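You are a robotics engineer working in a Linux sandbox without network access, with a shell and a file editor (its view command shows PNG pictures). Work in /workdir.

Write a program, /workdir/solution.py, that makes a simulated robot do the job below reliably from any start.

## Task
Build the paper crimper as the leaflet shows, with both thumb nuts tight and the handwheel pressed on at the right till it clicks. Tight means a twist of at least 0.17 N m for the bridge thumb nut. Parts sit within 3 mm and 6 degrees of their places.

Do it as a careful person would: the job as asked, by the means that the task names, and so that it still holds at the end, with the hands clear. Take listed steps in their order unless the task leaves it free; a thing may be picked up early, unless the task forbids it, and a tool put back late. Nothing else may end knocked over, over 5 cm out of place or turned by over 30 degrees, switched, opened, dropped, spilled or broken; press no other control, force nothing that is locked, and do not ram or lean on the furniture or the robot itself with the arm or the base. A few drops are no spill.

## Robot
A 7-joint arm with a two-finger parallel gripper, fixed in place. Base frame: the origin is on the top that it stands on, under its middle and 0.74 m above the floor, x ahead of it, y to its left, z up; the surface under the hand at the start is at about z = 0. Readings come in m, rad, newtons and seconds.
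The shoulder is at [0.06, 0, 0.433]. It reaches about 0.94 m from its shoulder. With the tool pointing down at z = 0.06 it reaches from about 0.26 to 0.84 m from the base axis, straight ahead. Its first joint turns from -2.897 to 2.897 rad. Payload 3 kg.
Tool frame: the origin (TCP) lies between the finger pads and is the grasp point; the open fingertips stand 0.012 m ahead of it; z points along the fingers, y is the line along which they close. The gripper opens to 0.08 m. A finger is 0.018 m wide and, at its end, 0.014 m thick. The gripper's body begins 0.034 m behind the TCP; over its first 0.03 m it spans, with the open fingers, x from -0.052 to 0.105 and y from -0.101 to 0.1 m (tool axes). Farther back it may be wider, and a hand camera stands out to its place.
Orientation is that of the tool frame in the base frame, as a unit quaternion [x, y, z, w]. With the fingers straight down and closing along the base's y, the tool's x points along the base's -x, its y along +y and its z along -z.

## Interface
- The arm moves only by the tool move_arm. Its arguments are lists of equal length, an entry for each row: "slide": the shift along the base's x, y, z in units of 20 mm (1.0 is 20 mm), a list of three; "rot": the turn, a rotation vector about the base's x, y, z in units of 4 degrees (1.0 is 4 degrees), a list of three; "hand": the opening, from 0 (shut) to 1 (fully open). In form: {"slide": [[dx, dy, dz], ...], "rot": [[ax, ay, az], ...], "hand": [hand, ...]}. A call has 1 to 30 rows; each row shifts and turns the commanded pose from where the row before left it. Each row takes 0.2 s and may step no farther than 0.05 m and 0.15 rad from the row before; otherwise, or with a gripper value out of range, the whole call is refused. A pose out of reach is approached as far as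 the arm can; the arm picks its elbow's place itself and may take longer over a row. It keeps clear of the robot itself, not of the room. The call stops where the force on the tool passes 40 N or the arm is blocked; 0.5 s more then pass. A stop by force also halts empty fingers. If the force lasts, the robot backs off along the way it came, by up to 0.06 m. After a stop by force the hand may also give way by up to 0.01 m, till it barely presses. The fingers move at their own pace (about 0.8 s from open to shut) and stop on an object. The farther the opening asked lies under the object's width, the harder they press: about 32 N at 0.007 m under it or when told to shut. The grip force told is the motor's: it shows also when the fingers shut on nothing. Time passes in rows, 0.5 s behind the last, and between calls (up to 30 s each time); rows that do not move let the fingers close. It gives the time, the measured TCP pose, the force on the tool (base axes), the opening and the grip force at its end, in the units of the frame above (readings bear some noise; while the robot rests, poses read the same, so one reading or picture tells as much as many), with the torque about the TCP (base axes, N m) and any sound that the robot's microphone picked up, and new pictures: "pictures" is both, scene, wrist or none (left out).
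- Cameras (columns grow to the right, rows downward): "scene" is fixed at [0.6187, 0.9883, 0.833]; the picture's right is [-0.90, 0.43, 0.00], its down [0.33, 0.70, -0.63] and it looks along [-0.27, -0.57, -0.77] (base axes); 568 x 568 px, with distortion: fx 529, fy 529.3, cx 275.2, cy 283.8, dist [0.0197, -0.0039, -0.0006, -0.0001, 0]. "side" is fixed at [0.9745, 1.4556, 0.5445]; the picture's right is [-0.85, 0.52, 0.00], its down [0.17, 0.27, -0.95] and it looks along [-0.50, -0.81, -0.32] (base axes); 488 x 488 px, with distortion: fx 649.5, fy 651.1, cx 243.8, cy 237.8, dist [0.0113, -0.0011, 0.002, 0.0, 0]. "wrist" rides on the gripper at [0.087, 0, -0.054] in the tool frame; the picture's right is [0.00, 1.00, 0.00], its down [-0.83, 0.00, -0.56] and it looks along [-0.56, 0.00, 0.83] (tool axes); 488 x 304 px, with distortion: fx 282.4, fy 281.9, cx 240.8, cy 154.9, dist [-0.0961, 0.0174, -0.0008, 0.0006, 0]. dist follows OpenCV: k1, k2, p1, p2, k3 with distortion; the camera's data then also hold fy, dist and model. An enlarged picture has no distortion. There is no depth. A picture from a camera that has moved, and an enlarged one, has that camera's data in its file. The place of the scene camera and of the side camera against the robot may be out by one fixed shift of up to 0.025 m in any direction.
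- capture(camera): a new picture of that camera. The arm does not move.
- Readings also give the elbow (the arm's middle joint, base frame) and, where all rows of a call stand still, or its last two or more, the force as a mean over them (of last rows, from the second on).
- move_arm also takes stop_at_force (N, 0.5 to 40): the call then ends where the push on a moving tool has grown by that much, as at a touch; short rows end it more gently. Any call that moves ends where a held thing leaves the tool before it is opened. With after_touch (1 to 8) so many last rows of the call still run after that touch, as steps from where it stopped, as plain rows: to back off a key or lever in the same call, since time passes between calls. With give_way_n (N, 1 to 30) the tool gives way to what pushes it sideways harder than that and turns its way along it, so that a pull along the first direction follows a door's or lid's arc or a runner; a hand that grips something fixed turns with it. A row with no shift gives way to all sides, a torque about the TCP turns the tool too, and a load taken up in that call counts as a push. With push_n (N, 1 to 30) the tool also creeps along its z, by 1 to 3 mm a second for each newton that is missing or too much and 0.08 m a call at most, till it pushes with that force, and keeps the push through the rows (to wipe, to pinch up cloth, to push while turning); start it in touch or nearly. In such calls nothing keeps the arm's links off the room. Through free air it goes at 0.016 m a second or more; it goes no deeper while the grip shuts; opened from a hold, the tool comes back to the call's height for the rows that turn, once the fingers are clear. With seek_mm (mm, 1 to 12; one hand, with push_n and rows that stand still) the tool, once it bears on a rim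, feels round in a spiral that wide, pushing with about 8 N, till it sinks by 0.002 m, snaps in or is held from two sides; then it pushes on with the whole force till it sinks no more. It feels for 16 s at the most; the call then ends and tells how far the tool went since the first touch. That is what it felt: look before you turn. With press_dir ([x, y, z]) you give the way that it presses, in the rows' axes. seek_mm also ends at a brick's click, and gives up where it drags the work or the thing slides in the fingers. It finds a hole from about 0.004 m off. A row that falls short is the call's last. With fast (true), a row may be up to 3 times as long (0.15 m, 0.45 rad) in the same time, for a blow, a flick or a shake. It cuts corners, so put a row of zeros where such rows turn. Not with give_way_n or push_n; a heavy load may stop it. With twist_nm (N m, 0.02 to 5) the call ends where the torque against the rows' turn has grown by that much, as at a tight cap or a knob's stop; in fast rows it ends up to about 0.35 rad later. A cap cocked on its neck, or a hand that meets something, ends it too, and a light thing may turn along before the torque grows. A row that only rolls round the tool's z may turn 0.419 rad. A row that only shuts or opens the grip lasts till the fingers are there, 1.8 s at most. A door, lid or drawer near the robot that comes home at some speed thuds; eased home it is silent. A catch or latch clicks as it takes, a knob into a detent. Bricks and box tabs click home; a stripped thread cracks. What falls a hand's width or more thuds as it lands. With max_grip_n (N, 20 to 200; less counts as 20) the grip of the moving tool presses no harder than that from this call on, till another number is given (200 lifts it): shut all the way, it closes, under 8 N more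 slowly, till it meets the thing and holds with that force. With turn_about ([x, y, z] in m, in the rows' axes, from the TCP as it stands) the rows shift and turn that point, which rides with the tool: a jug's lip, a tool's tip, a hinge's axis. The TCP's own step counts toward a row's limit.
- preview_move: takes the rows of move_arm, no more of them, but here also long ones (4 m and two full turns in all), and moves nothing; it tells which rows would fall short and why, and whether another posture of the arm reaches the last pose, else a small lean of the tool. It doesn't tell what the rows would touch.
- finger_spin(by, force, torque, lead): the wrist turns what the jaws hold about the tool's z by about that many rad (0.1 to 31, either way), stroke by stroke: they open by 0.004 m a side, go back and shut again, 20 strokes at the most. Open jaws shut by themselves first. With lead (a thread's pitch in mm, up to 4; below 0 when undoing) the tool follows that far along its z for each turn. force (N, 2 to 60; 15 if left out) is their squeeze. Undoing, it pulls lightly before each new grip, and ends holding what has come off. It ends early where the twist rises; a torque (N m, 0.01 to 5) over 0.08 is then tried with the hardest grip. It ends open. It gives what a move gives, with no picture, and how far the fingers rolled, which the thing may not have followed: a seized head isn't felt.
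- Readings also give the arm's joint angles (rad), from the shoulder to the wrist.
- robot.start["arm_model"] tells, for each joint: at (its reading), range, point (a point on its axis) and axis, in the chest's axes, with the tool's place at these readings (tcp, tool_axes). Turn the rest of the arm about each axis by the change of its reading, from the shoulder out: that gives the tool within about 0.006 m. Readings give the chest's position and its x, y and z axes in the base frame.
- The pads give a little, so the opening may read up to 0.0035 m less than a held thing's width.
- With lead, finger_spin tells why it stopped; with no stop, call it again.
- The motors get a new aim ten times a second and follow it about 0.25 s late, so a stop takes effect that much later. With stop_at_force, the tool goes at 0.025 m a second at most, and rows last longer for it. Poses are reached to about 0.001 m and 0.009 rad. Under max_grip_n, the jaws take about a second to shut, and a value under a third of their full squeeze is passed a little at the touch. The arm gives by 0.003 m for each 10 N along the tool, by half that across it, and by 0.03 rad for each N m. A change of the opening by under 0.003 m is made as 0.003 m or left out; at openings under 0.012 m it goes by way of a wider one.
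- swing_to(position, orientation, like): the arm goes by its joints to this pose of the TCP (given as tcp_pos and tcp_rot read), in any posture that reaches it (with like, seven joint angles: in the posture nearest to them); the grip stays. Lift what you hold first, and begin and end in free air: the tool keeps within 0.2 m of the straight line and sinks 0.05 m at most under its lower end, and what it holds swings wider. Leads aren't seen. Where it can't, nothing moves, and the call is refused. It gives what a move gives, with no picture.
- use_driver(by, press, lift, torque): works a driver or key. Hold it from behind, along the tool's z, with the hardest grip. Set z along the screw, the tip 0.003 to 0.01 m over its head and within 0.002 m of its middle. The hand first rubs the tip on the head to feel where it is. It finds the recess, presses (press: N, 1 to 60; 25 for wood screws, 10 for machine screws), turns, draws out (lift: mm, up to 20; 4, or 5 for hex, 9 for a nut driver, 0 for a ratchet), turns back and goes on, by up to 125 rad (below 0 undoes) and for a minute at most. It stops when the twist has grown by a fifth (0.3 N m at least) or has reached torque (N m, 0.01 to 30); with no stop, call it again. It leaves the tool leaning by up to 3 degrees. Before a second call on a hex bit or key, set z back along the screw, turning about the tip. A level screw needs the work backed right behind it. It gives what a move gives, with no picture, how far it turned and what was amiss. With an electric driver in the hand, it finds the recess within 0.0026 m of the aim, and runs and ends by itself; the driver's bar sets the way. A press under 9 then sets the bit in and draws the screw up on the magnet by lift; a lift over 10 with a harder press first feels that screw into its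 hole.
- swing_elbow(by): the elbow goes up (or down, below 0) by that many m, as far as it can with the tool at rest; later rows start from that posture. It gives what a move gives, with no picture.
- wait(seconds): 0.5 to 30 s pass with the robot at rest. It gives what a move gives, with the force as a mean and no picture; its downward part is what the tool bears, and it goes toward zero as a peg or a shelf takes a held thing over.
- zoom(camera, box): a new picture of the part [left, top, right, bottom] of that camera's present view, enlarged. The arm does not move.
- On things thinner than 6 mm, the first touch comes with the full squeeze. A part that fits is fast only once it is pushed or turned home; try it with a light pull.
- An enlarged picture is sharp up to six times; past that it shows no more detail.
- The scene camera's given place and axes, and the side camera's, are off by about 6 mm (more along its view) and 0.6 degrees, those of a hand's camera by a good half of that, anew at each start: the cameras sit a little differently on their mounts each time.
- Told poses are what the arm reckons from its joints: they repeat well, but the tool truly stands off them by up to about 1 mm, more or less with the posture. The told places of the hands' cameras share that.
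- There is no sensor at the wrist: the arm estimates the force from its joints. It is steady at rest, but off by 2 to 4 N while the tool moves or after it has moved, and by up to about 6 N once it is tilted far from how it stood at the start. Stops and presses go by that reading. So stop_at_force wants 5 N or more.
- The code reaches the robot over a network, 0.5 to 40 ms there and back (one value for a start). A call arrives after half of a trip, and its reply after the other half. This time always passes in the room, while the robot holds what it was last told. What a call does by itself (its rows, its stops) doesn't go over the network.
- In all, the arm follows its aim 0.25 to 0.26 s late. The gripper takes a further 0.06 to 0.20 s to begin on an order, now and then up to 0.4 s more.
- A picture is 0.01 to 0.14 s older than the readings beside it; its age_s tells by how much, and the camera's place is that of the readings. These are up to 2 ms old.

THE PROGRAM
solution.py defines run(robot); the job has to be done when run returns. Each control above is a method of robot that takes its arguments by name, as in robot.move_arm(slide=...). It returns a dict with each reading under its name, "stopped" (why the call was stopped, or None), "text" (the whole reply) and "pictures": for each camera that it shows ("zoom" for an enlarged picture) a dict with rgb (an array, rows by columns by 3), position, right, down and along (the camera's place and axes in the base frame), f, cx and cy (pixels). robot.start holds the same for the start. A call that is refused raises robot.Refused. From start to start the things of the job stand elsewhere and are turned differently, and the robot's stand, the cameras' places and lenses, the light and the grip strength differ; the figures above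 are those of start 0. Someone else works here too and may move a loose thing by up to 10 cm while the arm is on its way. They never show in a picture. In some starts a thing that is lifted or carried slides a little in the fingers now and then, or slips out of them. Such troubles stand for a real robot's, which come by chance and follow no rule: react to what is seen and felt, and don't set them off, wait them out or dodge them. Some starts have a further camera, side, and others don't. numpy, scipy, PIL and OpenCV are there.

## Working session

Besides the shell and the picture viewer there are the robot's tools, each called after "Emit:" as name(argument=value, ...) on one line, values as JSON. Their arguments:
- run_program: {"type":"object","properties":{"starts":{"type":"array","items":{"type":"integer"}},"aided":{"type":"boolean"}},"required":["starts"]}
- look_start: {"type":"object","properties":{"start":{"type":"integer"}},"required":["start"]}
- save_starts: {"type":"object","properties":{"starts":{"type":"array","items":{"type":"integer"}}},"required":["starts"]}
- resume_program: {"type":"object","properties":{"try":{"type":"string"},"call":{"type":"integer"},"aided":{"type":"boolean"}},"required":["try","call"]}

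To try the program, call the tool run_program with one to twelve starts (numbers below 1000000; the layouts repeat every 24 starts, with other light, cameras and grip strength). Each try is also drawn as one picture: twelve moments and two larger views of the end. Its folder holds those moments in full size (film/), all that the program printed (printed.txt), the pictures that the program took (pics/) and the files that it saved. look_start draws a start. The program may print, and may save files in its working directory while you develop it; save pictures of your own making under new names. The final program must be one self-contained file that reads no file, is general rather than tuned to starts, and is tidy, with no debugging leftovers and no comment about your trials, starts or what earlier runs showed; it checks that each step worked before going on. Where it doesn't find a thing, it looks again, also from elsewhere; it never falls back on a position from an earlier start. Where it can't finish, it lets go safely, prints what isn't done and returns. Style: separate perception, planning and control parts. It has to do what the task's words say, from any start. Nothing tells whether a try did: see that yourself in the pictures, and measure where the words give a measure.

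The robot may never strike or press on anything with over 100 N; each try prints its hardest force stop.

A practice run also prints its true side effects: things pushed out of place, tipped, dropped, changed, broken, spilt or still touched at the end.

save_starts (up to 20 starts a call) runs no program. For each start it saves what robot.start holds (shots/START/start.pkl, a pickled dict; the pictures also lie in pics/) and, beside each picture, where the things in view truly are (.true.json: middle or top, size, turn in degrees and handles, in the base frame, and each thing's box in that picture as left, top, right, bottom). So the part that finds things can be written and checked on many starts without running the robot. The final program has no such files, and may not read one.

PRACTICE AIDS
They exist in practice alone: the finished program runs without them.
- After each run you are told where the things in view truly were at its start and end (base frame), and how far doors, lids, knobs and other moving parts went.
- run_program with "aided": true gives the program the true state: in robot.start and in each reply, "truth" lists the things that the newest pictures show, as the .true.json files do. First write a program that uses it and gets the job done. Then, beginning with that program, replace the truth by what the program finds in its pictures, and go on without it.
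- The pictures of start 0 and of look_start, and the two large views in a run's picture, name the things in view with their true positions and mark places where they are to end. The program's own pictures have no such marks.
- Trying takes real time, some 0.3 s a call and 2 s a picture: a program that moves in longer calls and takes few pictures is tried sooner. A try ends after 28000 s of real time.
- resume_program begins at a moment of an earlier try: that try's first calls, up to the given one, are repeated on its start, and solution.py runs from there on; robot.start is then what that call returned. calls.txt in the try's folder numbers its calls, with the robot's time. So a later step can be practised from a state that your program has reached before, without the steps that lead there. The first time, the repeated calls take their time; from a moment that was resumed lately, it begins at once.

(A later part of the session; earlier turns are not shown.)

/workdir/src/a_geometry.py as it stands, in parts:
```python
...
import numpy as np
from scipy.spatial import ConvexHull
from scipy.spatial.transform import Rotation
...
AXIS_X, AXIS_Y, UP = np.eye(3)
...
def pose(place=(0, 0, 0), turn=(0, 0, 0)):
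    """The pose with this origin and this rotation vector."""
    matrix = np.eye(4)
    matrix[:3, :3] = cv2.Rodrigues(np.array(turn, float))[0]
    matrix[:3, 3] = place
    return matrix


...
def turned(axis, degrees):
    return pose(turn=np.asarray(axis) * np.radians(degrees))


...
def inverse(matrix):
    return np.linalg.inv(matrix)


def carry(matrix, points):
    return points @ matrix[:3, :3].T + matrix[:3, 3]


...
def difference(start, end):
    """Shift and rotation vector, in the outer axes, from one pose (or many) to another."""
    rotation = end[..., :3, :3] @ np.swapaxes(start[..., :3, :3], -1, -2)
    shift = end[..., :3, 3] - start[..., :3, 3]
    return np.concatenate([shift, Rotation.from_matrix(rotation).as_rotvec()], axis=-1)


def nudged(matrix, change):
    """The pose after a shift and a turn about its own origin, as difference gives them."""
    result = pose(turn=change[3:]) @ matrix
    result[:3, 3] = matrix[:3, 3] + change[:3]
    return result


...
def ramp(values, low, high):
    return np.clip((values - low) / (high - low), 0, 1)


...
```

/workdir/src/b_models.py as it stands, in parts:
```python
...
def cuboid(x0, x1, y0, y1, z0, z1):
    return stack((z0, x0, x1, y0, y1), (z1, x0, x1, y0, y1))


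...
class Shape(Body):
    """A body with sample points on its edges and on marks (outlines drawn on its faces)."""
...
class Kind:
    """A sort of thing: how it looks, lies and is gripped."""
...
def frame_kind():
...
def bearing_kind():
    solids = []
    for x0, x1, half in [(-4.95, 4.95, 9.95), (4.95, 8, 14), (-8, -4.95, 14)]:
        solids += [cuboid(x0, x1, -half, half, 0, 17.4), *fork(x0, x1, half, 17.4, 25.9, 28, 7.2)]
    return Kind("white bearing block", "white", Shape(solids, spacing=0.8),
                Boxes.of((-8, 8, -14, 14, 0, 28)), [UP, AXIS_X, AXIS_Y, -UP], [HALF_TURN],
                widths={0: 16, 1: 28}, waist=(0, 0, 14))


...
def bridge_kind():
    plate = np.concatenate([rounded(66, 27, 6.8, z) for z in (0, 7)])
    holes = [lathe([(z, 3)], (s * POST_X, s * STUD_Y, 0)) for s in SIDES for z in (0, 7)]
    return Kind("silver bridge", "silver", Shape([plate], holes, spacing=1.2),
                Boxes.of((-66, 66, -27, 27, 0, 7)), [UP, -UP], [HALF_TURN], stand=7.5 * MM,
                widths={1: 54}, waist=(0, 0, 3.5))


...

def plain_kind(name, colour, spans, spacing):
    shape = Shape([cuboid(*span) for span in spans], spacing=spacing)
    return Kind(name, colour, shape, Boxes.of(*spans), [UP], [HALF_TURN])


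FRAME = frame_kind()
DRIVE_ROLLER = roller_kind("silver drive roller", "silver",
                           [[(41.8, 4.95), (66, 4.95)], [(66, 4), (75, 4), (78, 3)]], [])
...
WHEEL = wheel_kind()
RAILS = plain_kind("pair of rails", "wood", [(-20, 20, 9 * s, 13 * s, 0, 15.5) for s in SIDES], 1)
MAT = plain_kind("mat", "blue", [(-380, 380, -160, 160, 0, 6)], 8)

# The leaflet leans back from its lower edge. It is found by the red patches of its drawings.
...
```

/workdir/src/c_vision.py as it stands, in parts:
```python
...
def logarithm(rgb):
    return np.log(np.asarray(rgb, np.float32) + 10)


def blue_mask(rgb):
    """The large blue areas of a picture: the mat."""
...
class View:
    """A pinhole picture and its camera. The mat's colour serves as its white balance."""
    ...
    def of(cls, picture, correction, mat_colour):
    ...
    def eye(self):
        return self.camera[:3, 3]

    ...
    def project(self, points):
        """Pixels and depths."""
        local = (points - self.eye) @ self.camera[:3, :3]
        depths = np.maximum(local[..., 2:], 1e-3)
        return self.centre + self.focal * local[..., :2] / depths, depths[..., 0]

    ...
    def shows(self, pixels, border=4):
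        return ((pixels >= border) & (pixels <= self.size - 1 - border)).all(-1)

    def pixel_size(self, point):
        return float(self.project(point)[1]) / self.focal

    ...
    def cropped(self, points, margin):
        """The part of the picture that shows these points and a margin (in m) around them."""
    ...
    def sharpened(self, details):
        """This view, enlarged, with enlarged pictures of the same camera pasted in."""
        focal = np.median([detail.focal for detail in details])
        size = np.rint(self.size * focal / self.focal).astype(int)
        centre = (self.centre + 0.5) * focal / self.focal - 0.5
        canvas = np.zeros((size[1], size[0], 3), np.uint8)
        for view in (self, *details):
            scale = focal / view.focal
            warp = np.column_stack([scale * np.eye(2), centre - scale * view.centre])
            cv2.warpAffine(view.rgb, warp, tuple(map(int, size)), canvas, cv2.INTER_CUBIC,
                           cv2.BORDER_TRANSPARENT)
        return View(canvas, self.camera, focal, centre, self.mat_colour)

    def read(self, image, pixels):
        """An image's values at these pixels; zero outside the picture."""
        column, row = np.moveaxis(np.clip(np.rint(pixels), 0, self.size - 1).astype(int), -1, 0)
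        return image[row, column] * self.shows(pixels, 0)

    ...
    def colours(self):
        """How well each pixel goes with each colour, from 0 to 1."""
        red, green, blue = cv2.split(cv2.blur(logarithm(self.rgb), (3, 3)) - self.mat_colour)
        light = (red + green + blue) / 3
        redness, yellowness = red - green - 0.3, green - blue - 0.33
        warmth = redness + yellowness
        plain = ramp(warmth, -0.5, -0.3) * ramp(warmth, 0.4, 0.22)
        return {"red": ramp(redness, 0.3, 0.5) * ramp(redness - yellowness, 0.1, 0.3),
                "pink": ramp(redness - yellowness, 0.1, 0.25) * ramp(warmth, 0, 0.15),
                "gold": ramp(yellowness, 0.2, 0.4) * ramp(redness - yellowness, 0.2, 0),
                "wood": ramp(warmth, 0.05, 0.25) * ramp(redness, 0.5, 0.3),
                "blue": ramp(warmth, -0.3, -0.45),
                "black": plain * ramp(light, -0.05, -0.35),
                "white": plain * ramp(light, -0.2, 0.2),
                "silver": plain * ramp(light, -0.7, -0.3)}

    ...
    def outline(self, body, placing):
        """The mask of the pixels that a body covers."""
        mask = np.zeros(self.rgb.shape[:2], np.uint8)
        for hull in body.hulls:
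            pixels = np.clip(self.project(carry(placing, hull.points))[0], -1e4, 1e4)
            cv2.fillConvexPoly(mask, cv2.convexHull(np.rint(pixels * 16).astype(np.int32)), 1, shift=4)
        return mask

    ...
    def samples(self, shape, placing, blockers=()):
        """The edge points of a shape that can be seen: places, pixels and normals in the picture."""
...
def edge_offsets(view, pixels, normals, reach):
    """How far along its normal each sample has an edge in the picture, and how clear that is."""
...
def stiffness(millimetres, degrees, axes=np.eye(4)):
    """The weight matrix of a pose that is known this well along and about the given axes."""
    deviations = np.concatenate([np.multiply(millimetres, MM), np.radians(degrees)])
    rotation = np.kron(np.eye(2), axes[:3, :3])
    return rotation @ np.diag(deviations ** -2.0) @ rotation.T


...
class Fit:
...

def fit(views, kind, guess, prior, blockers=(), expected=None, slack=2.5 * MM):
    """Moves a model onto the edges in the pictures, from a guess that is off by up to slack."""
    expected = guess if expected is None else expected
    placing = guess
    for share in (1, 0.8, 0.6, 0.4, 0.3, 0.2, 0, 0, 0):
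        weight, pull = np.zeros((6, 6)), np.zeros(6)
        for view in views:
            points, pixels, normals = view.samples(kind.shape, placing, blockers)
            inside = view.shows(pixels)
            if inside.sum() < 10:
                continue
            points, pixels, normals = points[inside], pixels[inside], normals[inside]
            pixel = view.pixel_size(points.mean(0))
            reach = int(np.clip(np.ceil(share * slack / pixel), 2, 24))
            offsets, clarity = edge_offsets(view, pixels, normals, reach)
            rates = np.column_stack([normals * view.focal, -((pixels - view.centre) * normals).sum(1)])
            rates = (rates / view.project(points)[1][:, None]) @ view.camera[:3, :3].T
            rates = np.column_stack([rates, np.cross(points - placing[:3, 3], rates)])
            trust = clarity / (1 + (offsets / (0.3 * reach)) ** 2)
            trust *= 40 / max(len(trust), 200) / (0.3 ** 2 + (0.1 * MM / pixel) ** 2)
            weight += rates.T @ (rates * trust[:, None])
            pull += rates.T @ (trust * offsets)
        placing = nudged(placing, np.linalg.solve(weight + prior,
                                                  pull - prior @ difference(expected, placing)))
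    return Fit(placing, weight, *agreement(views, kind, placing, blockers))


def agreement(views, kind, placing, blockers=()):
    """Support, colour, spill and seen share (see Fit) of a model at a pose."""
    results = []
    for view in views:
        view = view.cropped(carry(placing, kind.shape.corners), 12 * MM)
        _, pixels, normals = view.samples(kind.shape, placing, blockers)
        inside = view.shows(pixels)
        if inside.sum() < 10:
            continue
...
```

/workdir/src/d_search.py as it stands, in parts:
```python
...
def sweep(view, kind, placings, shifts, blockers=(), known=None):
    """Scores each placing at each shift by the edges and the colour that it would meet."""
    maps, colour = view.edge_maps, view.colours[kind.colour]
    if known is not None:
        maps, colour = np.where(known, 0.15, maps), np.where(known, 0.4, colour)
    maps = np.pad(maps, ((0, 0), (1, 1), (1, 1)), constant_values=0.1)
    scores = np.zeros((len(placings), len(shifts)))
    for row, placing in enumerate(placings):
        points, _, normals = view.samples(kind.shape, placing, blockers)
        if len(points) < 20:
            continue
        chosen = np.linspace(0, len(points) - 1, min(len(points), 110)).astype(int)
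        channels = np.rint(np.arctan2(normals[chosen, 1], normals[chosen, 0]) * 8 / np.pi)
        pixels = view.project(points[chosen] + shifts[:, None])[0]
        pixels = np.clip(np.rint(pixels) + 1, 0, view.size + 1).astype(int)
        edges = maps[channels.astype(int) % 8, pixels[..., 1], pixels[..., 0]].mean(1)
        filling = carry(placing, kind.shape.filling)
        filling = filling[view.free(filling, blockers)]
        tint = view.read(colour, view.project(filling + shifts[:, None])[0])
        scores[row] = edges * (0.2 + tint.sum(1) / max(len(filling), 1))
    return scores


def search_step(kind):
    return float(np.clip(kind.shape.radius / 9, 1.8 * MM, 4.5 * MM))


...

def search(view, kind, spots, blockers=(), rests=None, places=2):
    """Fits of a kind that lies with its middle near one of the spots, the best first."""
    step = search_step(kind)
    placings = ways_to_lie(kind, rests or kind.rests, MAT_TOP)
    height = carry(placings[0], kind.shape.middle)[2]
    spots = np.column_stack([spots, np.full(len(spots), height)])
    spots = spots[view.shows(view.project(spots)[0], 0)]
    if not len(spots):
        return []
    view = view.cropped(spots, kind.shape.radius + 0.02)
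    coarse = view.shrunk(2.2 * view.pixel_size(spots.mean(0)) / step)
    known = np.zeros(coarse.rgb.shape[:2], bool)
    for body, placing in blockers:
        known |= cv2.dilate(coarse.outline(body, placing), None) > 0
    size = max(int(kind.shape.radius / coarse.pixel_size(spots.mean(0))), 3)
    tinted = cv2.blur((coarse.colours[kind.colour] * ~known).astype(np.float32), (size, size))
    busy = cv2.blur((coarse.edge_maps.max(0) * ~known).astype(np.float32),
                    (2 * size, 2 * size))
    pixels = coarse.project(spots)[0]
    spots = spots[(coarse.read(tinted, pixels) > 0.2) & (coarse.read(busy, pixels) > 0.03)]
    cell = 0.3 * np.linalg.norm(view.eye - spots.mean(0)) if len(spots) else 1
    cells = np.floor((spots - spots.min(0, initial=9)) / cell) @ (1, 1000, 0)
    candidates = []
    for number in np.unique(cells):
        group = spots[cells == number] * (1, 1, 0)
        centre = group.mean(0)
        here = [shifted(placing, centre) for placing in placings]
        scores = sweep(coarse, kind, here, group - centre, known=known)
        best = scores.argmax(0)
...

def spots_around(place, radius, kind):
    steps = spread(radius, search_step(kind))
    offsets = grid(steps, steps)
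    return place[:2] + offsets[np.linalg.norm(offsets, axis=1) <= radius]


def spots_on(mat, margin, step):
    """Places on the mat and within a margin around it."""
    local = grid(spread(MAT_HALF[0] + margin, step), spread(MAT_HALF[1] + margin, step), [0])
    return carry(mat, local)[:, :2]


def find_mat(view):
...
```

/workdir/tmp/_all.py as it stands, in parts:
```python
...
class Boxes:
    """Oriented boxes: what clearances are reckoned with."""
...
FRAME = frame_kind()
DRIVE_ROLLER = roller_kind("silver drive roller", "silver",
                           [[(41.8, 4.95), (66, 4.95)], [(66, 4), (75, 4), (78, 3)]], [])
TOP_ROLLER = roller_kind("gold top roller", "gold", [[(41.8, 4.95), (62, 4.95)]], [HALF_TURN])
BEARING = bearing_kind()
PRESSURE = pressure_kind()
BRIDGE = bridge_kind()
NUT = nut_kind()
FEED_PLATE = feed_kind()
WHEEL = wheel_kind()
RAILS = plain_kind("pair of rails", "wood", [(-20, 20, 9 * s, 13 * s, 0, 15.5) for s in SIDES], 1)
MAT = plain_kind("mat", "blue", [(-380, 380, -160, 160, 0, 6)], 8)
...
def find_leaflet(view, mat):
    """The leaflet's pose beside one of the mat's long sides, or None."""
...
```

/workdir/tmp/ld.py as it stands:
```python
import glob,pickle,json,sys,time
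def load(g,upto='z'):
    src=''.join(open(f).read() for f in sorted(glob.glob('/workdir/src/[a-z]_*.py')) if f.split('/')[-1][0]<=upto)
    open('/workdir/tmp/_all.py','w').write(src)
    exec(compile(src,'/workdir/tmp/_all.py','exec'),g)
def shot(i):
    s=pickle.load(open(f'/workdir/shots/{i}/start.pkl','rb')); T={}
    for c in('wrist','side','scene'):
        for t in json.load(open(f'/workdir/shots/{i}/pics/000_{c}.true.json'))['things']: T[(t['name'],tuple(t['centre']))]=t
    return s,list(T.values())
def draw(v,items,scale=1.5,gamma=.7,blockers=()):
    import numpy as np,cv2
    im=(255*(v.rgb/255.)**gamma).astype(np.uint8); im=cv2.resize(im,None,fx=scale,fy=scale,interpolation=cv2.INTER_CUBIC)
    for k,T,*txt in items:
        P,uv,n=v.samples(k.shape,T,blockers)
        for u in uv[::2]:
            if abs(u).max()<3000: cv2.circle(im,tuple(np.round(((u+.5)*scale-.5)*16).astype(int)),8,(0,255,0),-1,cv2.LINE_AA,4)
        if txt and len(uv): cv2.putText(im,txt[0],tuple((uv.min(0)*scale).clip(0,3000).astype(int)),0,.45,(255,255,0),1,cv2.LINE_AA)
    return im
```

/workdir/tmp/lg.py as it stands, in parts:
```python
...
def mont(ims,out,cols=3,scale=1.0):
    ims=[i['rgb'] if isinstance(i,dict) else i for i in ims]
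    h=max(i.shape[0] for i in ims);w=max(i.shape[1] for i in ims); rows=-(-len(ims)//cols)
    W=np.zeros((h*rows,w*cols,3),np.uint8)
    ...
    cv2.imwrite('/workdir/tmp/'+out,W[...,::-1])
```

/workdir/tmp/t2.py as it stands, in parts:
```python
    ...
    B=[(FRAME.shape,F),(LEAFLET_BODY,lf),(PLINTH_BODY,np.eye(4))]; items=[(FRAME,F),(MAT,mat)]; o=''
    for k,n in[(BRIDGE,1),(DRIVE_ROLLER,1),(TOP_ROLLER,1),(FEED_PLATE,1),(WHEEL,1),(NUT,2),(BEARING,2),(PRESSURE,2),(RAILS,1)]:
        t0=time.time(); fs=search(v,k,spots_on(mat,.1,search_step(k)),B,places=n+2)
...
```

View /workdir/tmp/a.png

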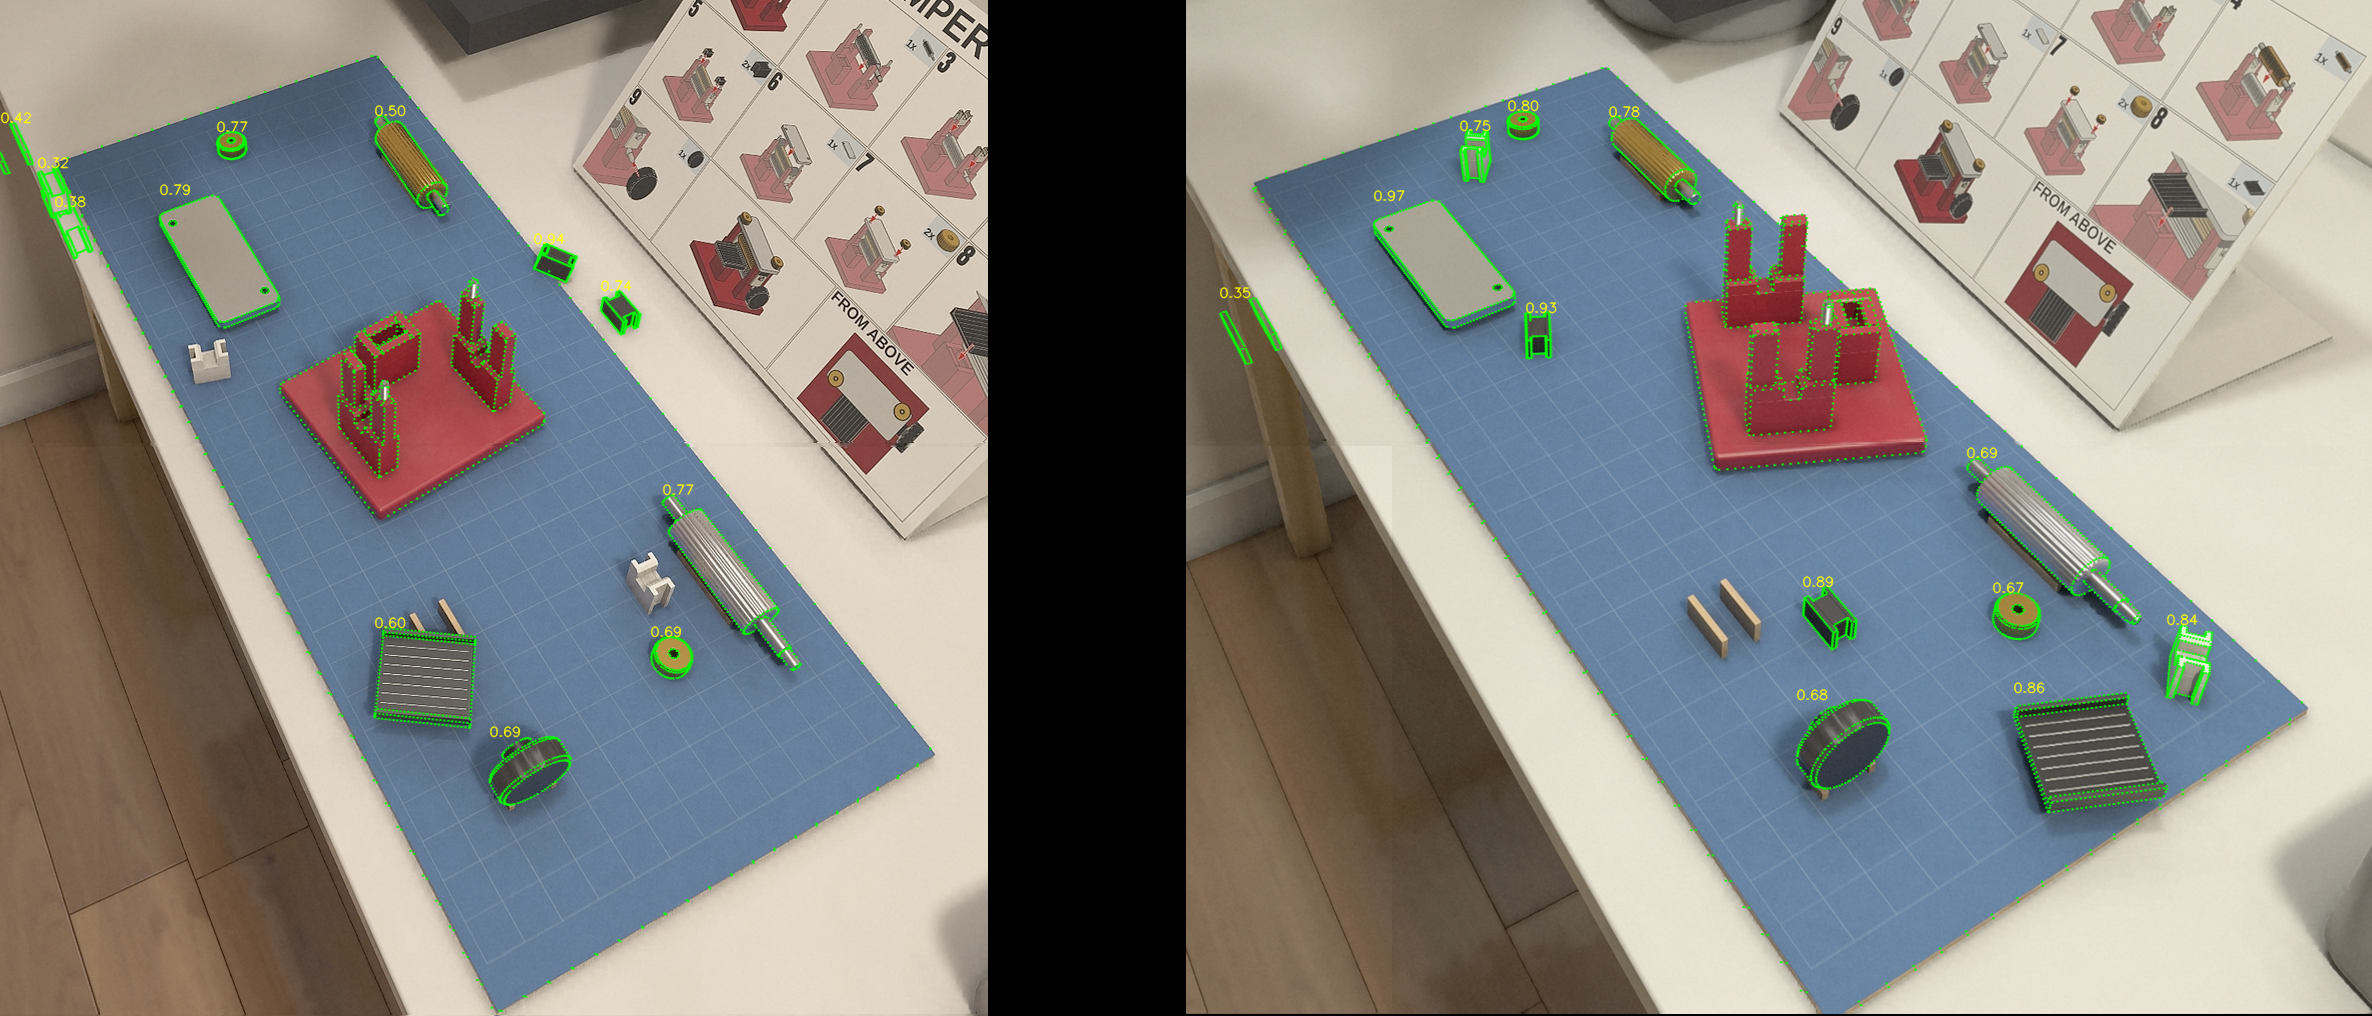

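```bash
cd /workdir/src
python - <<'E'
p='/workdir/src/d_search.py'; s=open(p).read()
s=s.replace('''        channels = np.rint(np.arctan2(normals[chosen, 1], normals[chosen, 0]) * 8 / np.pi)
''','''        channels = np.rint(np.arctan2(*normals[chosen].T[::-1]) * 8 / np.pi).astype(int) % 8
''')
s=s.replace('''        edges = maps[channels.astype(int) % 8, pixels[..., 1], pixels[..., 0]].mean(1)
''','''        members = np.eye(8)[channels]
        counts = members.sum(0)
        means = maps[channels, pixels[..., 1], pixels[..., 0]] @ members / np.maximum(counts, 1)
        edges = np.exp(np.log(means + 0.05) @ (counts ** 0.7) / (counts ** 0.7).sum())
''')
a=s.index('    size = max(int(kind.shape.radius'); b=s.index('    cell = 0.3')
s=s[:a]+'''    spots = promising(coarse, kind, spots, known)
'''+s[b:]
s=s.replace('''def search(view''','''def promising(view, kind, spots, known):
    """The spots that have the kind's colour, with edges of crossing directions around them."""
    size = max(int(kind.shape.radius / view.pixel_size(spots.mean(0))), 3)
    pixels = view.project(spots)[0]
    tint = view.read(cv2.blur(view.colours[kind.colour] * ~known, (size, size)), pixels)
    busy = np.array([view.read(cv2.blur(edges * ~known, (2 * size, 2 * size)), pixels)
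                     for edges in view.edge_maps])
    crossing = np.minimum(busy, np.maximum(np.roll(busy, 3, 0), np.roll(busy, 4, 0))).max(0)
    merit = ramp(tint, 0.12, 0.45) * crossing
    best = np.argsort(-merit)[:2000]
    return spots[best[merit[best] > 0.002]]


def search(view''')
s=s.replace('''def spots_around(''','''def calibrate(sightings, things, camera_prior, wobble):
    """A camera's correction and the things' poses that explain best what it has seen.

    sightings are (view, number of the thing, fit), things are (pose, prior), and wobble is how
    much, in m and rad, the camera's told pose errs from one picture to the next."""
    weight = block_diag(camera_prior, *[prior for _, prior in things])
    pull = np.zeros(len(weight))
    for view, number, found in sightings:
        axes, arm = view.camera[:3, :3], found.pose[:3, 3] - view.eye
        lever = np.block([[axes, np.cross(axes.T, arm).T], [np.zeros((3, 3)), axes]])
        doubt = inverse(found.weight + np.eye(6)) + lever @ np.diag(np.repeat(wobble, 3) ** 2) @ lever.T
        rates = np.zeros((6, len(weight)))
        rates[:, :6] = -lever
        rates[:, 6 * number + 6:6 * number + 12] = np.eye(6)
        weight += rates.T @ inverse(doubt) @ rates
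        pull += rates.T @ inverse(doubt) @ difference(things[number][0], found.pose)
    correction, *changes = np.linalg.solve(weight, pull).reshape(-1, 6)
    poses = [nudged(placing, change) for (placing, _), change in zip(things, changes)]
    return pose(correction[:3], correction[3:]), poses


def spots_around(''')
open(p,'w').write(s)
p='/workdir/src/a_geometry.py'; s=open(p).read()
s=s.replace('from scipy.spatial import','from scipy.linalg import block_diag\nfrom scipy.spatial import')
open(p,'w').write(s)
p='/workdir/src/c_vision.py'; s=open(p).read()
s=s.replace('''            cv2.warpAffine(view.rgb, warp, tuple(map(int, size)), canvas, cv2.INTER_CUBIC,
                           cv2.BORDER_TRANSPARENT)
''','''            cv2.warpAffine(view.rgb, warp, tuple(map(int, size)), canvas, cv2.INTER_CUBIC,
                           cv2.BORDER_TRANSPARENT)
''')
open(p,'w').write(s)
E
cd ../tmp; cat > mos.py <<'E'
NM={'frame':FRAME,'drive':DRIVE_ROLLER,'gold':TOP_ROLLER,'white':BEARING,'pressure':PRESSURE,'silver bridge':BRIDGE,'nut':NUT,'feed':FEED_PLATE,'handwheel':WHEEL}
def mosaic(i):
    s,Z=pickle.load(open(f'../runs/007_start{i}/log.pkl','rb')); p=s['pictures']['scene']; mc=np.median(logarithm(p['rgb'])[blue_mask(p['rgb'])],0)
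    T=shot(i)[1]; w=View.of(p,np.eye(4),mc); v=w.sharpened([View.of(z,np.eye(4),mc) for z in Z])
    mat=find_mat(w); fr=[t for t in T if 'frame' in t['name']][0]; F=pose([*fr['centre'][:2],.006])@turned(UP,fr['yaw'])
    f=search(v,FRAME,spots_around(F[:3,3],.04,FRAME),places=1)[0]
    f=fit([v],FRAME,f.pose,stiffness([50,50,50],[2,2,2]),slack=.005)
    m=fit([w],MAT,mat,stiffness([50,50,50],[2,2,2]),slack=.02)
    fix,(F,mat)=calibrate([(v,0,f),(w,1,m)],[(F,stiffness([.5,.5,.5],[.1,.1,.3])),(mat,stiffness([100,100,.3],[.05,.05,5]))],stiffness([20,20,20],[.7,.7,.7]),(1e-4,1e-4))
    v.camera=w.camera=v.camera@fix
    return v,w,F,mat,T
E
cat > t3.py <<'E'
from ld import *; load(globals()); from lg import mont
exec(open('mos.py').read())
S={}; ims=[]
for i in range(12):
    v,w,F,mat,T=mosaic(i); es=[]
    L=cv2.blur(logarithm(v.rgb),(3,3))-v.mat_colour; C=np.dstack([L.mean(2),L[...,0]-L[...,1]-.3,L[...,1]-L[...,2]-.33])
    for t in T:
        for key,k in NM.items():
            if key in t['name']:
                fs=search(v,k,spots_around(np.array(t['centre']),.015,k),places=1,rests=k.rests[:1])
                if not fs: print('none',i,key); continue
                f=fs[0]; o=cv2.erode(v.outline(k.shape,f.pose),np.ones((5,5)))>0; S.setdefault(key,[]).append((np.percentile(C[o],[10,50,90],axis=0),f.support,f.colour,f.spill))
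                es.append(np.linalg.norm(carry(f.pose,k.shape.middle)-t['centre'])*1e3)
    print(i,np.round(es))
    if i<6:
        f=search(v,RAILS,spots_on(mat,-.02,search_step(RAILS)),places=1)[0]; ims.append(cv2.resize(draw(v.cropped(f.pose[None,:3,3],.04),[(RAILS,f.pose,f'{f.quality:.2f}')],3),(400,400))); print((inverse(mat)@f.pose)[:3,3].round(3))
np.set_printoptions(precision=2,suppress=True,linewidth=200)
for k,x in S.items():
    P=np.array([a[0] for a in x]); print(k,'L,r,y p10 min',P[:,0].min(0),'med',P[:,1].min(0),P[:,1].max(0),'p90 max',P[:,2].max(0),'sup/col/spill min',np.min([a[1:] for a in x],0),'med',np.median([a[1:] for a in x],0))
mont(ims,'a.png',3)
E
python t3.py
```

```text
0 [ 5.  7. 19.  3.  2.  1.  5.  3.  6. 12.  7.  4.]
[-0.207  0.116  0.004]
1 [ 6.  4.  8.  4.  5.  4. 10.  7.  9.  8.  2.  2.]
[ 0.169 -0.077  0.001]
2 [ 5. 15. 12.  3. 10.  4.  7.  2. 12. 15.  5. 18.]
[ 0.169 -0.082  0.011]
3 [16.  7.  7.  5.  5.  5.  7.  4.  8. 10. 13. 12.]
[ 0.183 -0.073 -0.012]
4 [12.  2. 23.  4.  4.  3.  3.  7.  5. 18.  8.  3.]
[-0.224  0.12  -0.006]
5 [12.  3. 16.  6. 12.  4.  3.  5. 11. 26.  4.  2.]
[ 0.168 -0.074 -0.006]
6 [10.  3. 16.  5. 13.  4.  3.  8.  4. 14.  8.  3.]
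7 [14.  2. 11.  5.  6.  4.  3.  7. 36. 24.  8.  3.]
8 [10.  4. 19.  5. 12.  6.  3.  4.  4. 13.  9.  4.]
9 [ 3. 11. 19.  3. 11.  1. 11.  4.  6.  6.  8.  9.]
10 [ 9.  5. 20.  5.  5.  5.  7.  6.  3. 12.  8.  1.]
11 [ 7.  3.  3.  4. 12.  3.  5.  2. 28. 11.  6.  2.]
frame L,r,y p10 min [-1.15  0.74 -0.3 ] med [-0.63  0.88 -0.17] [-0.18  1.12 -0.08] p90 max [-0.    1.41 -0.03] sup/col/spill min [0.69 0.99 0.  ] med [0.79 0.99 0.  ]
drive L,r,y p10 min [-0.31 -0.24 -0.3 ] med [ 0.03  0.01 -0.03] [0.34 0.04 0.  ] p90 max [0.75 0.08 0.04] sup/col/spill min [0.43 0.81 0.04] med [0.74 0.94 0.06]
gold L,r,y p10 min [-0.86 -0.04  0.01] med [-0.43  0.21  0.64] [-0.12  0.3   0.77] p90 max [0.39 0.33 1.  ] sup/col/spill min [0.39 0.84 0.  ] med [0.72 0.88 0.  ]
white L,r,y p10 min [-0.54 -0.05 -0.12] med [-0.1  -0.   -0.04] [0.38 0.06 0.09] p90 max [0.78 0.07 0.12] sup/col/spill min [0.57 0.38 0.  ] med [0.84 0.79 0.  ]
pressure L,r,y p10 min [-1.65 -0.09 -0.2 ] med [-1.2   0.01 -0.07] [-0.41  0.05  0.01] p90 max [-0.24  0.08  0.04] sup/col/spill min [0.56 0.88 0.  ] med [0.81 1.   0.  ]
silver bridge L,r,y p10 min [ 0.18 -0.05 -0.08] med [ 0.23 -0.05 -0.08] [0.92 0.07 0.06] p90 max [0.92 0.07 0.07] sup/col/spill min [0.76 0.94 0.  ] med [0.92 0.97 0.  ]
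feed L,r,y p10 min [-1.39 -0.19 -0.25] med [-0.76  0.01 -0.02] [-0.1   0.04  0.04] p90 max [0.09 0.06 0.06] sup/col/spill min [0.47 0.25 0.01] med [0.7  0.84 0.17]
nut L,r,y p10 min [-1.   -0.13  0.35] med [-0.53  0.04  0.51] [0.65 0.29 0.83] p90 max [0.7  0.33 0.89] sup/col/spill min [0.56 0.89 0.  ] med [0.7  0.95 0.  ]
handwheel L,r,y p10 min [-1.55 -0.21 -0.29] med [-1.11 -0.04 -0.17] [-0.59  0.04 -0.01] p90 max [-0.33  0.07  0.02] sup/col/spill min [0.67 0.7  0.03] med [0.7  0.8  0.07]
```

View /workdir/tmp/a.png

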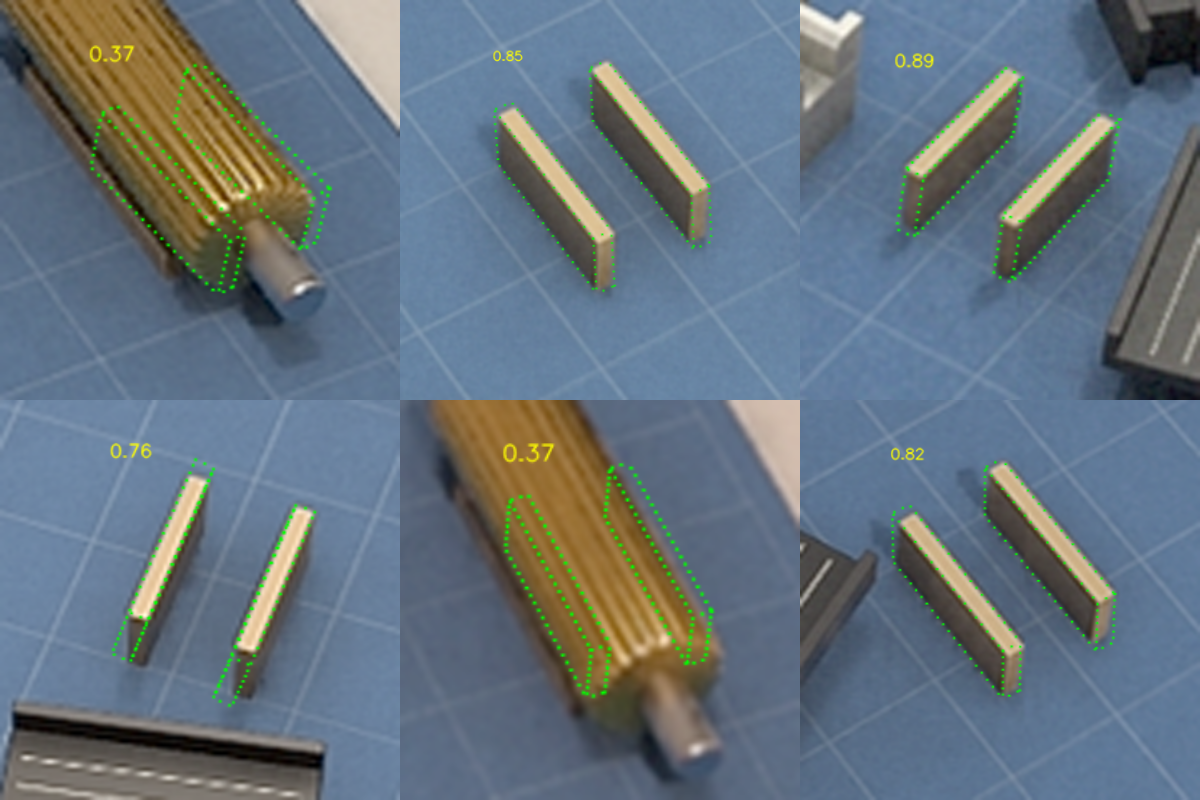

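```bash
cd /workdir/tmp; cat > t4.py <<'E'
from ld import *; load(globals()); from lg import mont
exec(open('mos.py').read())
np.set_printoptions(precision=1,suppress=True,linewidth=200)
for i in (2,5,6,7,9,10):
    s,Z=pickle.load(open(f'../runs/007_start{i}/log.pkl','rb')); p=s['pictures']['scene']; mc=np.median(logarithm(p['rgb'])[blue_mask(p['rgb'])],0)
    T=shot(i)[1]; w=View.of(p,np.eye(4),mc); zs=[View.of(z,np.eye(4),mc) for z in Z]; v=w.sharpened(zs)
    mat=find_mat(w); fr=[t for t in T if 'frame' in t['name']][0]; F=pose([*fr['centre'][:2],.006])@turned(UP,fr['yaw'])
    tm=[t for t in T if 'board' in t['name']][0]; M=pose([*tm['centre'][:2],0])
    f=search(v,FRAME,spots_around(F[:3,3],.04,FRAME),places=1)[0]
    o=[]
    for vv in ([w],[v],zs):
        g=fit(vv,FRAME,f.pose,stiffness([90,90,90],[2,2,2]),slack=.005); m=fit(vv,MAT,mat,stiffness([90,90,90],[2,2,2]),slack=.02)
        o+=[(g.pose-F)[:3,3]*1e3,(m.pose-M)[:3,3]*1e3]
    print(i,*o)
v=v.cropped(F[None,:3,3],.12)
mont([draw(v,[(FRAME,g.pose)],3),draw(zs[1],[(MAT,m.pose)],1.6)],'a.png',2)
E
python t4.py
```

```text
2 [-2.9 -7.  -9.3] [-3.6 -7.7 -9.9] [-3.3 -8.1 -8.7] [ -2.6  -7.5 -10.6] [-3.6 -8.3 -8.5] [ -2.6  -7.4 -10.6]
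5 [-9.6 -1.5 16. ] [-11.2  -1.9  13.2] [-8.8 -1.  16.2] [-11.8  -1.2  12.5] [-8.6 -1.  16.4] [-11.7  -1.2  12.5]
6 [-0.2  3.9 15.7] [ 0.3  4.6 14.3] [ 0.6  4.7 16.3] [ 0.8  5.2 15.1] [-0.3  4.3 15.3] [ 0.8  5.2 15.1]
7 [ 3.4 14.6 18.3] [ 3.4 13.7 17.3] [ 5.5 15.3 19.8] [ 2.7 14.5 16.5] [ 5.2 15.4 19.5] [ 2.7 14.5 16.5]
9 [-9.8 -7.7 -5.3] [-10.8  -8.6  -8.3] [-10.2  -7.3  -5.8] [-10.7  -7.9  -7.8] [-10.1  -7.2  -5.6] [-10.8  -8.   -7.8]
10 [-5.7  0.7 16.6] [-6.9 -1.3 13.3] [-6.6  0.6 15.5] [-7.3 -0.7 13.1] [-6.5  0.7 15.6] [-7.3 -0.7 13.2]
```

View /workdir/tmp/a.png

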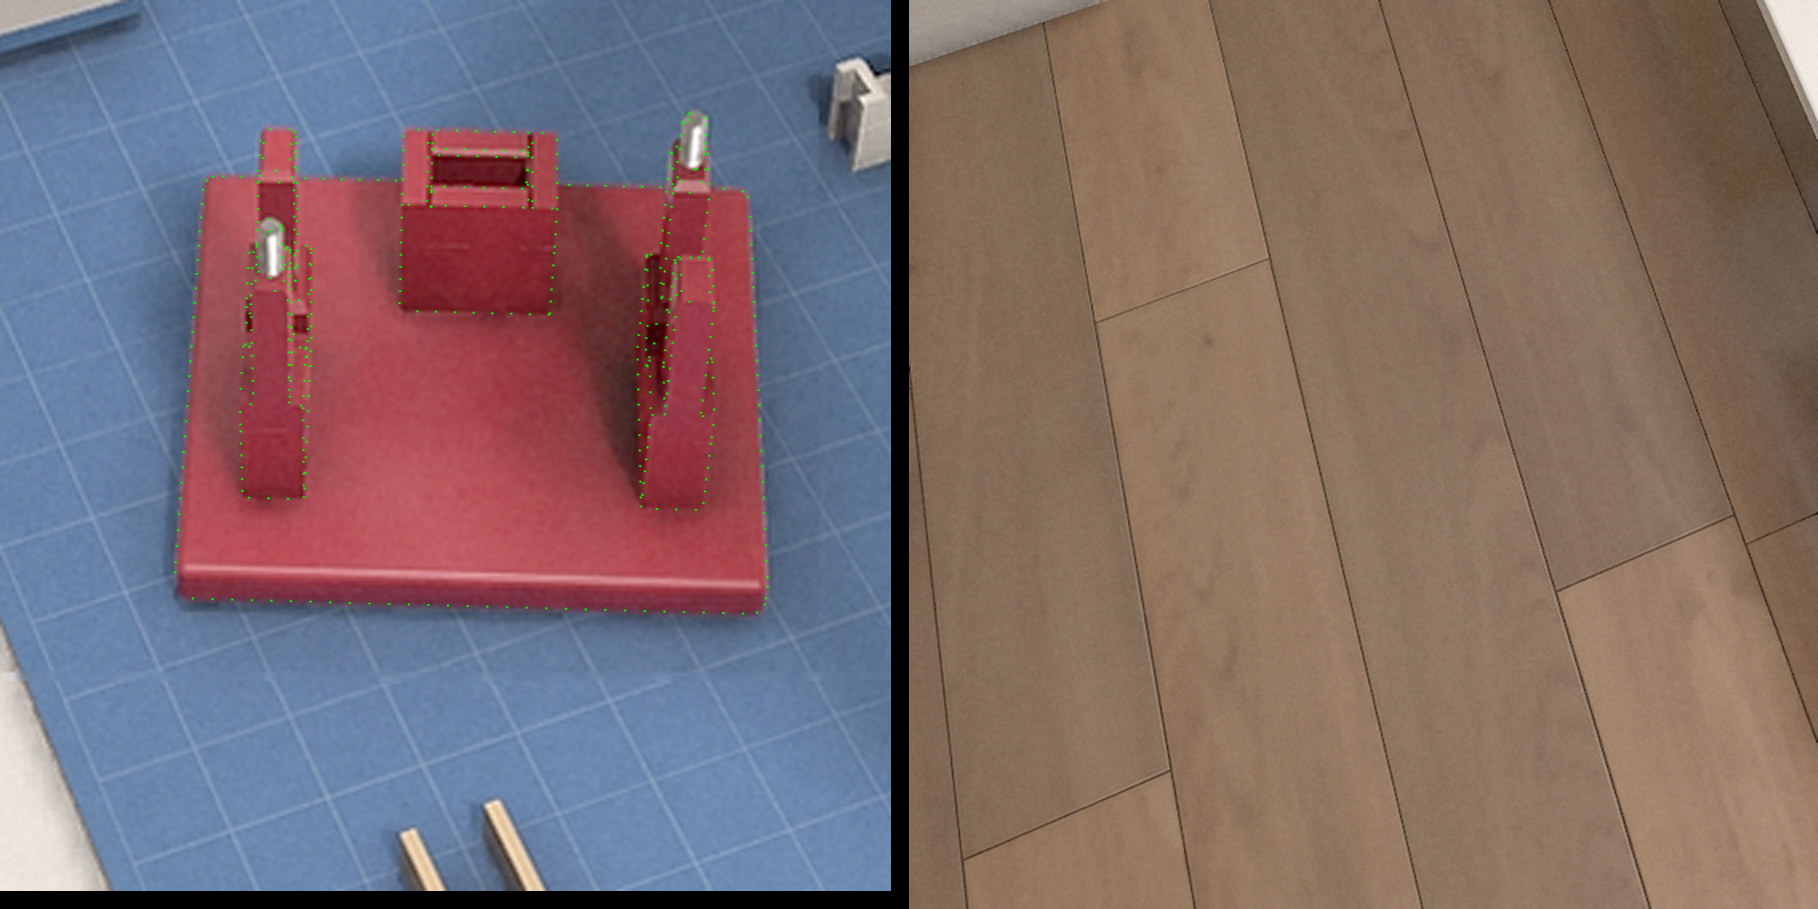

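```bash
cd /workdir/src
python - <<'E'
p='/workdir/src/c_vision.py'; s=open(p).read()
a=s.index('def fit(views'); b=s.index('def agreement(')
s=s[:a]+'''def evidence(view, kind, placing, blockers, slack):
    """The weight matrix and the pull that a picture's edges put on a model's pose."""
    points, pixels, normals = view.samples(kind.shape, placing, blockers)
    inside = view.shows(pixels)
    if inside.sum() < 10:
        return np.zeros((6, 6)), np.zeros(6)
    points, pixels, normals = points[inside], pixels[inside], normals[inside]
    pixel = view.pixel_size(points.mean(0))
    reach = int(np.clip(np.ceil(slack / pixel), 2, 24))
    offsets, clarity = edge_offsets(view, pixels, normals, reach)
    rates = np.column_stack([normals * view.focal, -((pixels - view.centre) * normals).sum(1)])
    rates = (rates / view.project(points)[1][:, None]) @ view.camera[:3, :3].T
    # Blur makes a thing look a little bigger or smaller than it is: a seventh unknown.
    outward = pixels - pixels.mean(0)
    swelling = (outward * normals).sum(1) / np.linalg.norm(outward, axis=1).mean()
    rates = np.column_stack([rates, np.cross(points - placing[:3, 3], rates), swelling])
    blur = np.hypot(0.3, 0.1 * MM / pixel) + 0.25 * (reach - 2)
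    trust = clarity / (1 + (offsets / (0.3 * reach)) ** 2) * 40 / max(len(points), 200) / blur ** 2
    weight, pull = rates.T @ (rates * trust[:, None]), rates.T @ (trust * offsets)
    shared = weight[:6, 6] / (weight[6, 6] + blur ** -2)
    return weight[:6, :6] - np.outer(shared, weight[6, :6]), pull[:6] - shared * pull[6]


def fit(views, kind, guess, prior, blockers=(), expected=None, slack=2.5 * MM):
    """Moves a model onto the edges in the pictures, from a guess that is off by up to slack."""
    expected = guess if expected is None else expected
    placing = guess
    for share in (1, 0.8, 0.6, 0.45, 0.3, 0.2, 0.1, 0, 0, 0):
        weight, pull = map(sum, zip(*[evidence(view, kind, placing, blockers, share * slack)
                                      for view in views]))
        pull = pull - prior @ difference(expected, placing)
        placing = nudged(placing, np.linalg.solve(weight + prior, pull))
    return Fit(placing, weight, *agreement(views, kind, placing, blockers))


'''+s[b:]
s=s.replace('''                "wood": ramp(warmth, 0.05, 0.25) * ramp(redness, 0.5, 0.3),
''','')
s=s.replace('''plain * ramp(light, -0.05, -0.35)''','''plain * ramp(light, 0.25, -0.2)''').replace('''plain * ramp(light, -0.2, 0.2)''','''plain * ramp(light, -0.6, -0.15)''')
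s=s.replace('''                "white": plain * ramp(light, -0.6, -0.15),
                "silver": plain * ramp(light, -0.7, -0.3)}''','''                "bright": plain * ramp(light, -0.7, -0.25)}''')
open(p,'w').write(s)
p='/workdir/src/b_models.py'; s=open(p).read()
s=s.replace('"white", Shape','"bright", Shape').replace('"silver", Shape','"bright", Shape').replace('roller", "silver",','roller", "bright",')
s=s.replace('''RAILS = plain_kind("pair of rails", "wood", [(-20, 20, 9 * s, 13 * s, 0, 15.5) for s in SIDES], 1)
MAT = plain_kind("mat", "blue", [(-380, 380, -160, 160, 0, 6)], 8)
''','''
# The mat, with the leaflet on its +y side, and the wooden rails that are fixed on it.
MAT_SPAN = (-380, 380, -160, 160, 0, 6)
MAT = Kind("mat", "blue", Shape([cuboid(*MAT_SPAN)], spacing=8), Boxes.of(MAT_SPAN), [UP])
RAIL_BOXES = Boxes.of((150, 188, -90, -64, 6, 22))
''')
a=s.index('def plain_kind'); b=s.index('FRAME = frame_kind()'); s=s[:a]+s[b:]
open(p,'w').write(s)
E
cd ../tmp; python - <<'E'
s=open('t2.py').read()
a=s.index("    s,Z=pickle"); b=s.index("    B=[")
s=s[:a]+"    v,w,F,mat,T=mosaic(i); lf=find_leaflet(w,mat)\n"+s[b:]
s=s.replace("ims=[]","ims=[]; exec(open('mos.py').read())",1).replace(",(RAILS,1)","").replace("o=''","o=str(i)")
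open('t2.py','w').write(s)
E
python t2.py 0 1 2 3 4 5 6 7 8 9 10 11
```

```text
0 | brid t1 0.79[4] 0.37 | driv t2 0.77[4] 0.15 | top t1 0.63[8] 0.25 | plat t2 0.83[2] 0.49 | hand t1 0.70[2] 0.27 | nut t1 0.73[1] 0.69[1] 0.55 | bear t3 0.89[1] 0.86[1] 0.40 | pres t2 0.93[2 up[ 0.2 -0.2  1. ]] 0.71[7] 0.52
1 | brid t1 0.97[3] 0.24 | driv t1 0.73[3] 0.23 | top t1 0.68[5] 0.22 | plat t2 0.60[5] 0.30 | hand t1 0.67[2] 0.34 | nut t1 0.78[3] 0.68[2] 0.48 | bear t3 0.84[3] 0.70[3] 0.48 | pres t2 0.94[3] 0.87[2] 0.70
2 | brid t1 0.31[575] 0.20 | driv t1 0.29[259] 0.19 | top t1 0.62[4] 0.35 | plat t2 0.26[341] 0.22 | hand t1 0.61[9] 0.28 | nut t1 0.58[9 up[ 1.   0.  -0.3]] 0.55[2] 0.55 | bear t3 0.85[1] 0.76[1] 0.44 | pres t2 0.72[1] 0.66[61 up[ 1. -0. -0.]] 0.58
3 | brid t1 0.50[280 up[ 0.  -0.4 -0.9]] 0.29 | driv t1 0.70[4] 0.26 | top t1 0.77[5] 0.30 | plat t2 0.82[1] 0.27 | hand t1 0.69[8] 0.33 | nut t1 0.60[1] 0.47[2] 0.41 | bear t3 0.78[0] 0.70[1] 0.43 | pres t2 0.89[1] 0.78[0] 0.38
4 | brid t1 0.97[3] 0.47 | driv t2 0.71[3] 0.43 | top t1 0.53[1] 0.20 | plat t2 0.61[2 up[0.1 0.2 1. ]] 0.41 | hand t1 0.66[3] 0.30 | nut t1 0.70[2] 0.63[6 up[ 1.   0.  -0.1]] 0.62 | bear t3 0.78[1] 0.60[2] 0.33 | pres t2 0.81[1] 0.72[2] 0.45
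5 | brid t1 0.95[3] 0.43 | driv t2 0.19[464] 0.19 | top t1 0.63[9] 0.26 | plat t2 0.44[3 up[-0.   0.4  0.9]] 0.24 | hand t1 0.69[2] 0.34 | nut t2 0.66[2] 0.60[6] 0.47 | bear t3 0.88[1] 0.72[2] 0.48 | pres t2 0.90[3] 0.84[2] 0.52
6 | brid t1 0.80[5] 0.47 | driv t2 0.46[4] 0.24 | top t1 0.63[6] 0.28 | plat t2 0.91[2] 0.49 | hand t1 0.66[2] 0.21 | nut t2 0.71[2] 0.66[2] 0.55 | bear t3 0.90[2] 0.87[2] 0.27 | pres t2 0.99[3] 0.77[2] 0.41
7 | brid t2 0.99[3] 0.37 | driv t2 0.76[3] 0.24 | top t1 0.32[6] 0.32 | plat t2 0.71[3] 0.37 | hand t1 0.70[3] 0.24 | nut t2 0.62[3] 0.52[4] 0.45 | bear t3 0.86[2] 0.70[1] 0.42 | pres t2 0.97[3] 0.78[1] 0.41
8 | brid t1 0.82[3] 0.39 | driv t1 0.71[3] 0.24 | top t1 0.47[2] 0.33 | plat t2 0.84[1] 0.26 | hand t1 0.67[3] 0.24 | nut t1 0.68[3] 0.61[2] 0.59 | bear t3 0.88[2] 0.58[8] 0.30 | pres t2 0.91[2] 0.81[3] 0.42
9 | brid t1 0.79[4] 0.55 | driv t1 0.38[3] 0.18 | top t1 0.60[6] 0.21 | plat t2 0.77[2] 0.25 | hand t1 0.66[3] 0.21 | nut t1 0.74[1] 0.62[2] 0.58 | bear t3 0.89[1] 0.71[1] 0.28 | pres t2 0.81[2] 0.62[2] 0.39
10 | brid t1 0.85[6] 0.42 | driv t1 0.75[4] 0.26 | top t1 0.52[2] 0.24 | plat t1 0.72[2] 0.45 | hand t1 0.68[2] 0.29 | nut t1 0.82[3] 0.68[1] 0.63 | bear t2 0.92[2] 0.72[2] 0.55 | pres t2 0.72[2] 0.69[12 up[-0.2  1.  -0. ]] 0.55
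11 | brid t1 0.98[4] 0.41 | driv t1 0.36[421] 0.27 | top t1 0.45[1] 0.22 | plat t1 0.62[3] 0.30 | hand t1 0.70[1] 0.30 | nut t1 0.82[1] 0.66[2] 0.51 | bear t2 0.85[1] 0.78[2] 0.37 | pres t1 0.93[2] 0.77[3] 0.35
```

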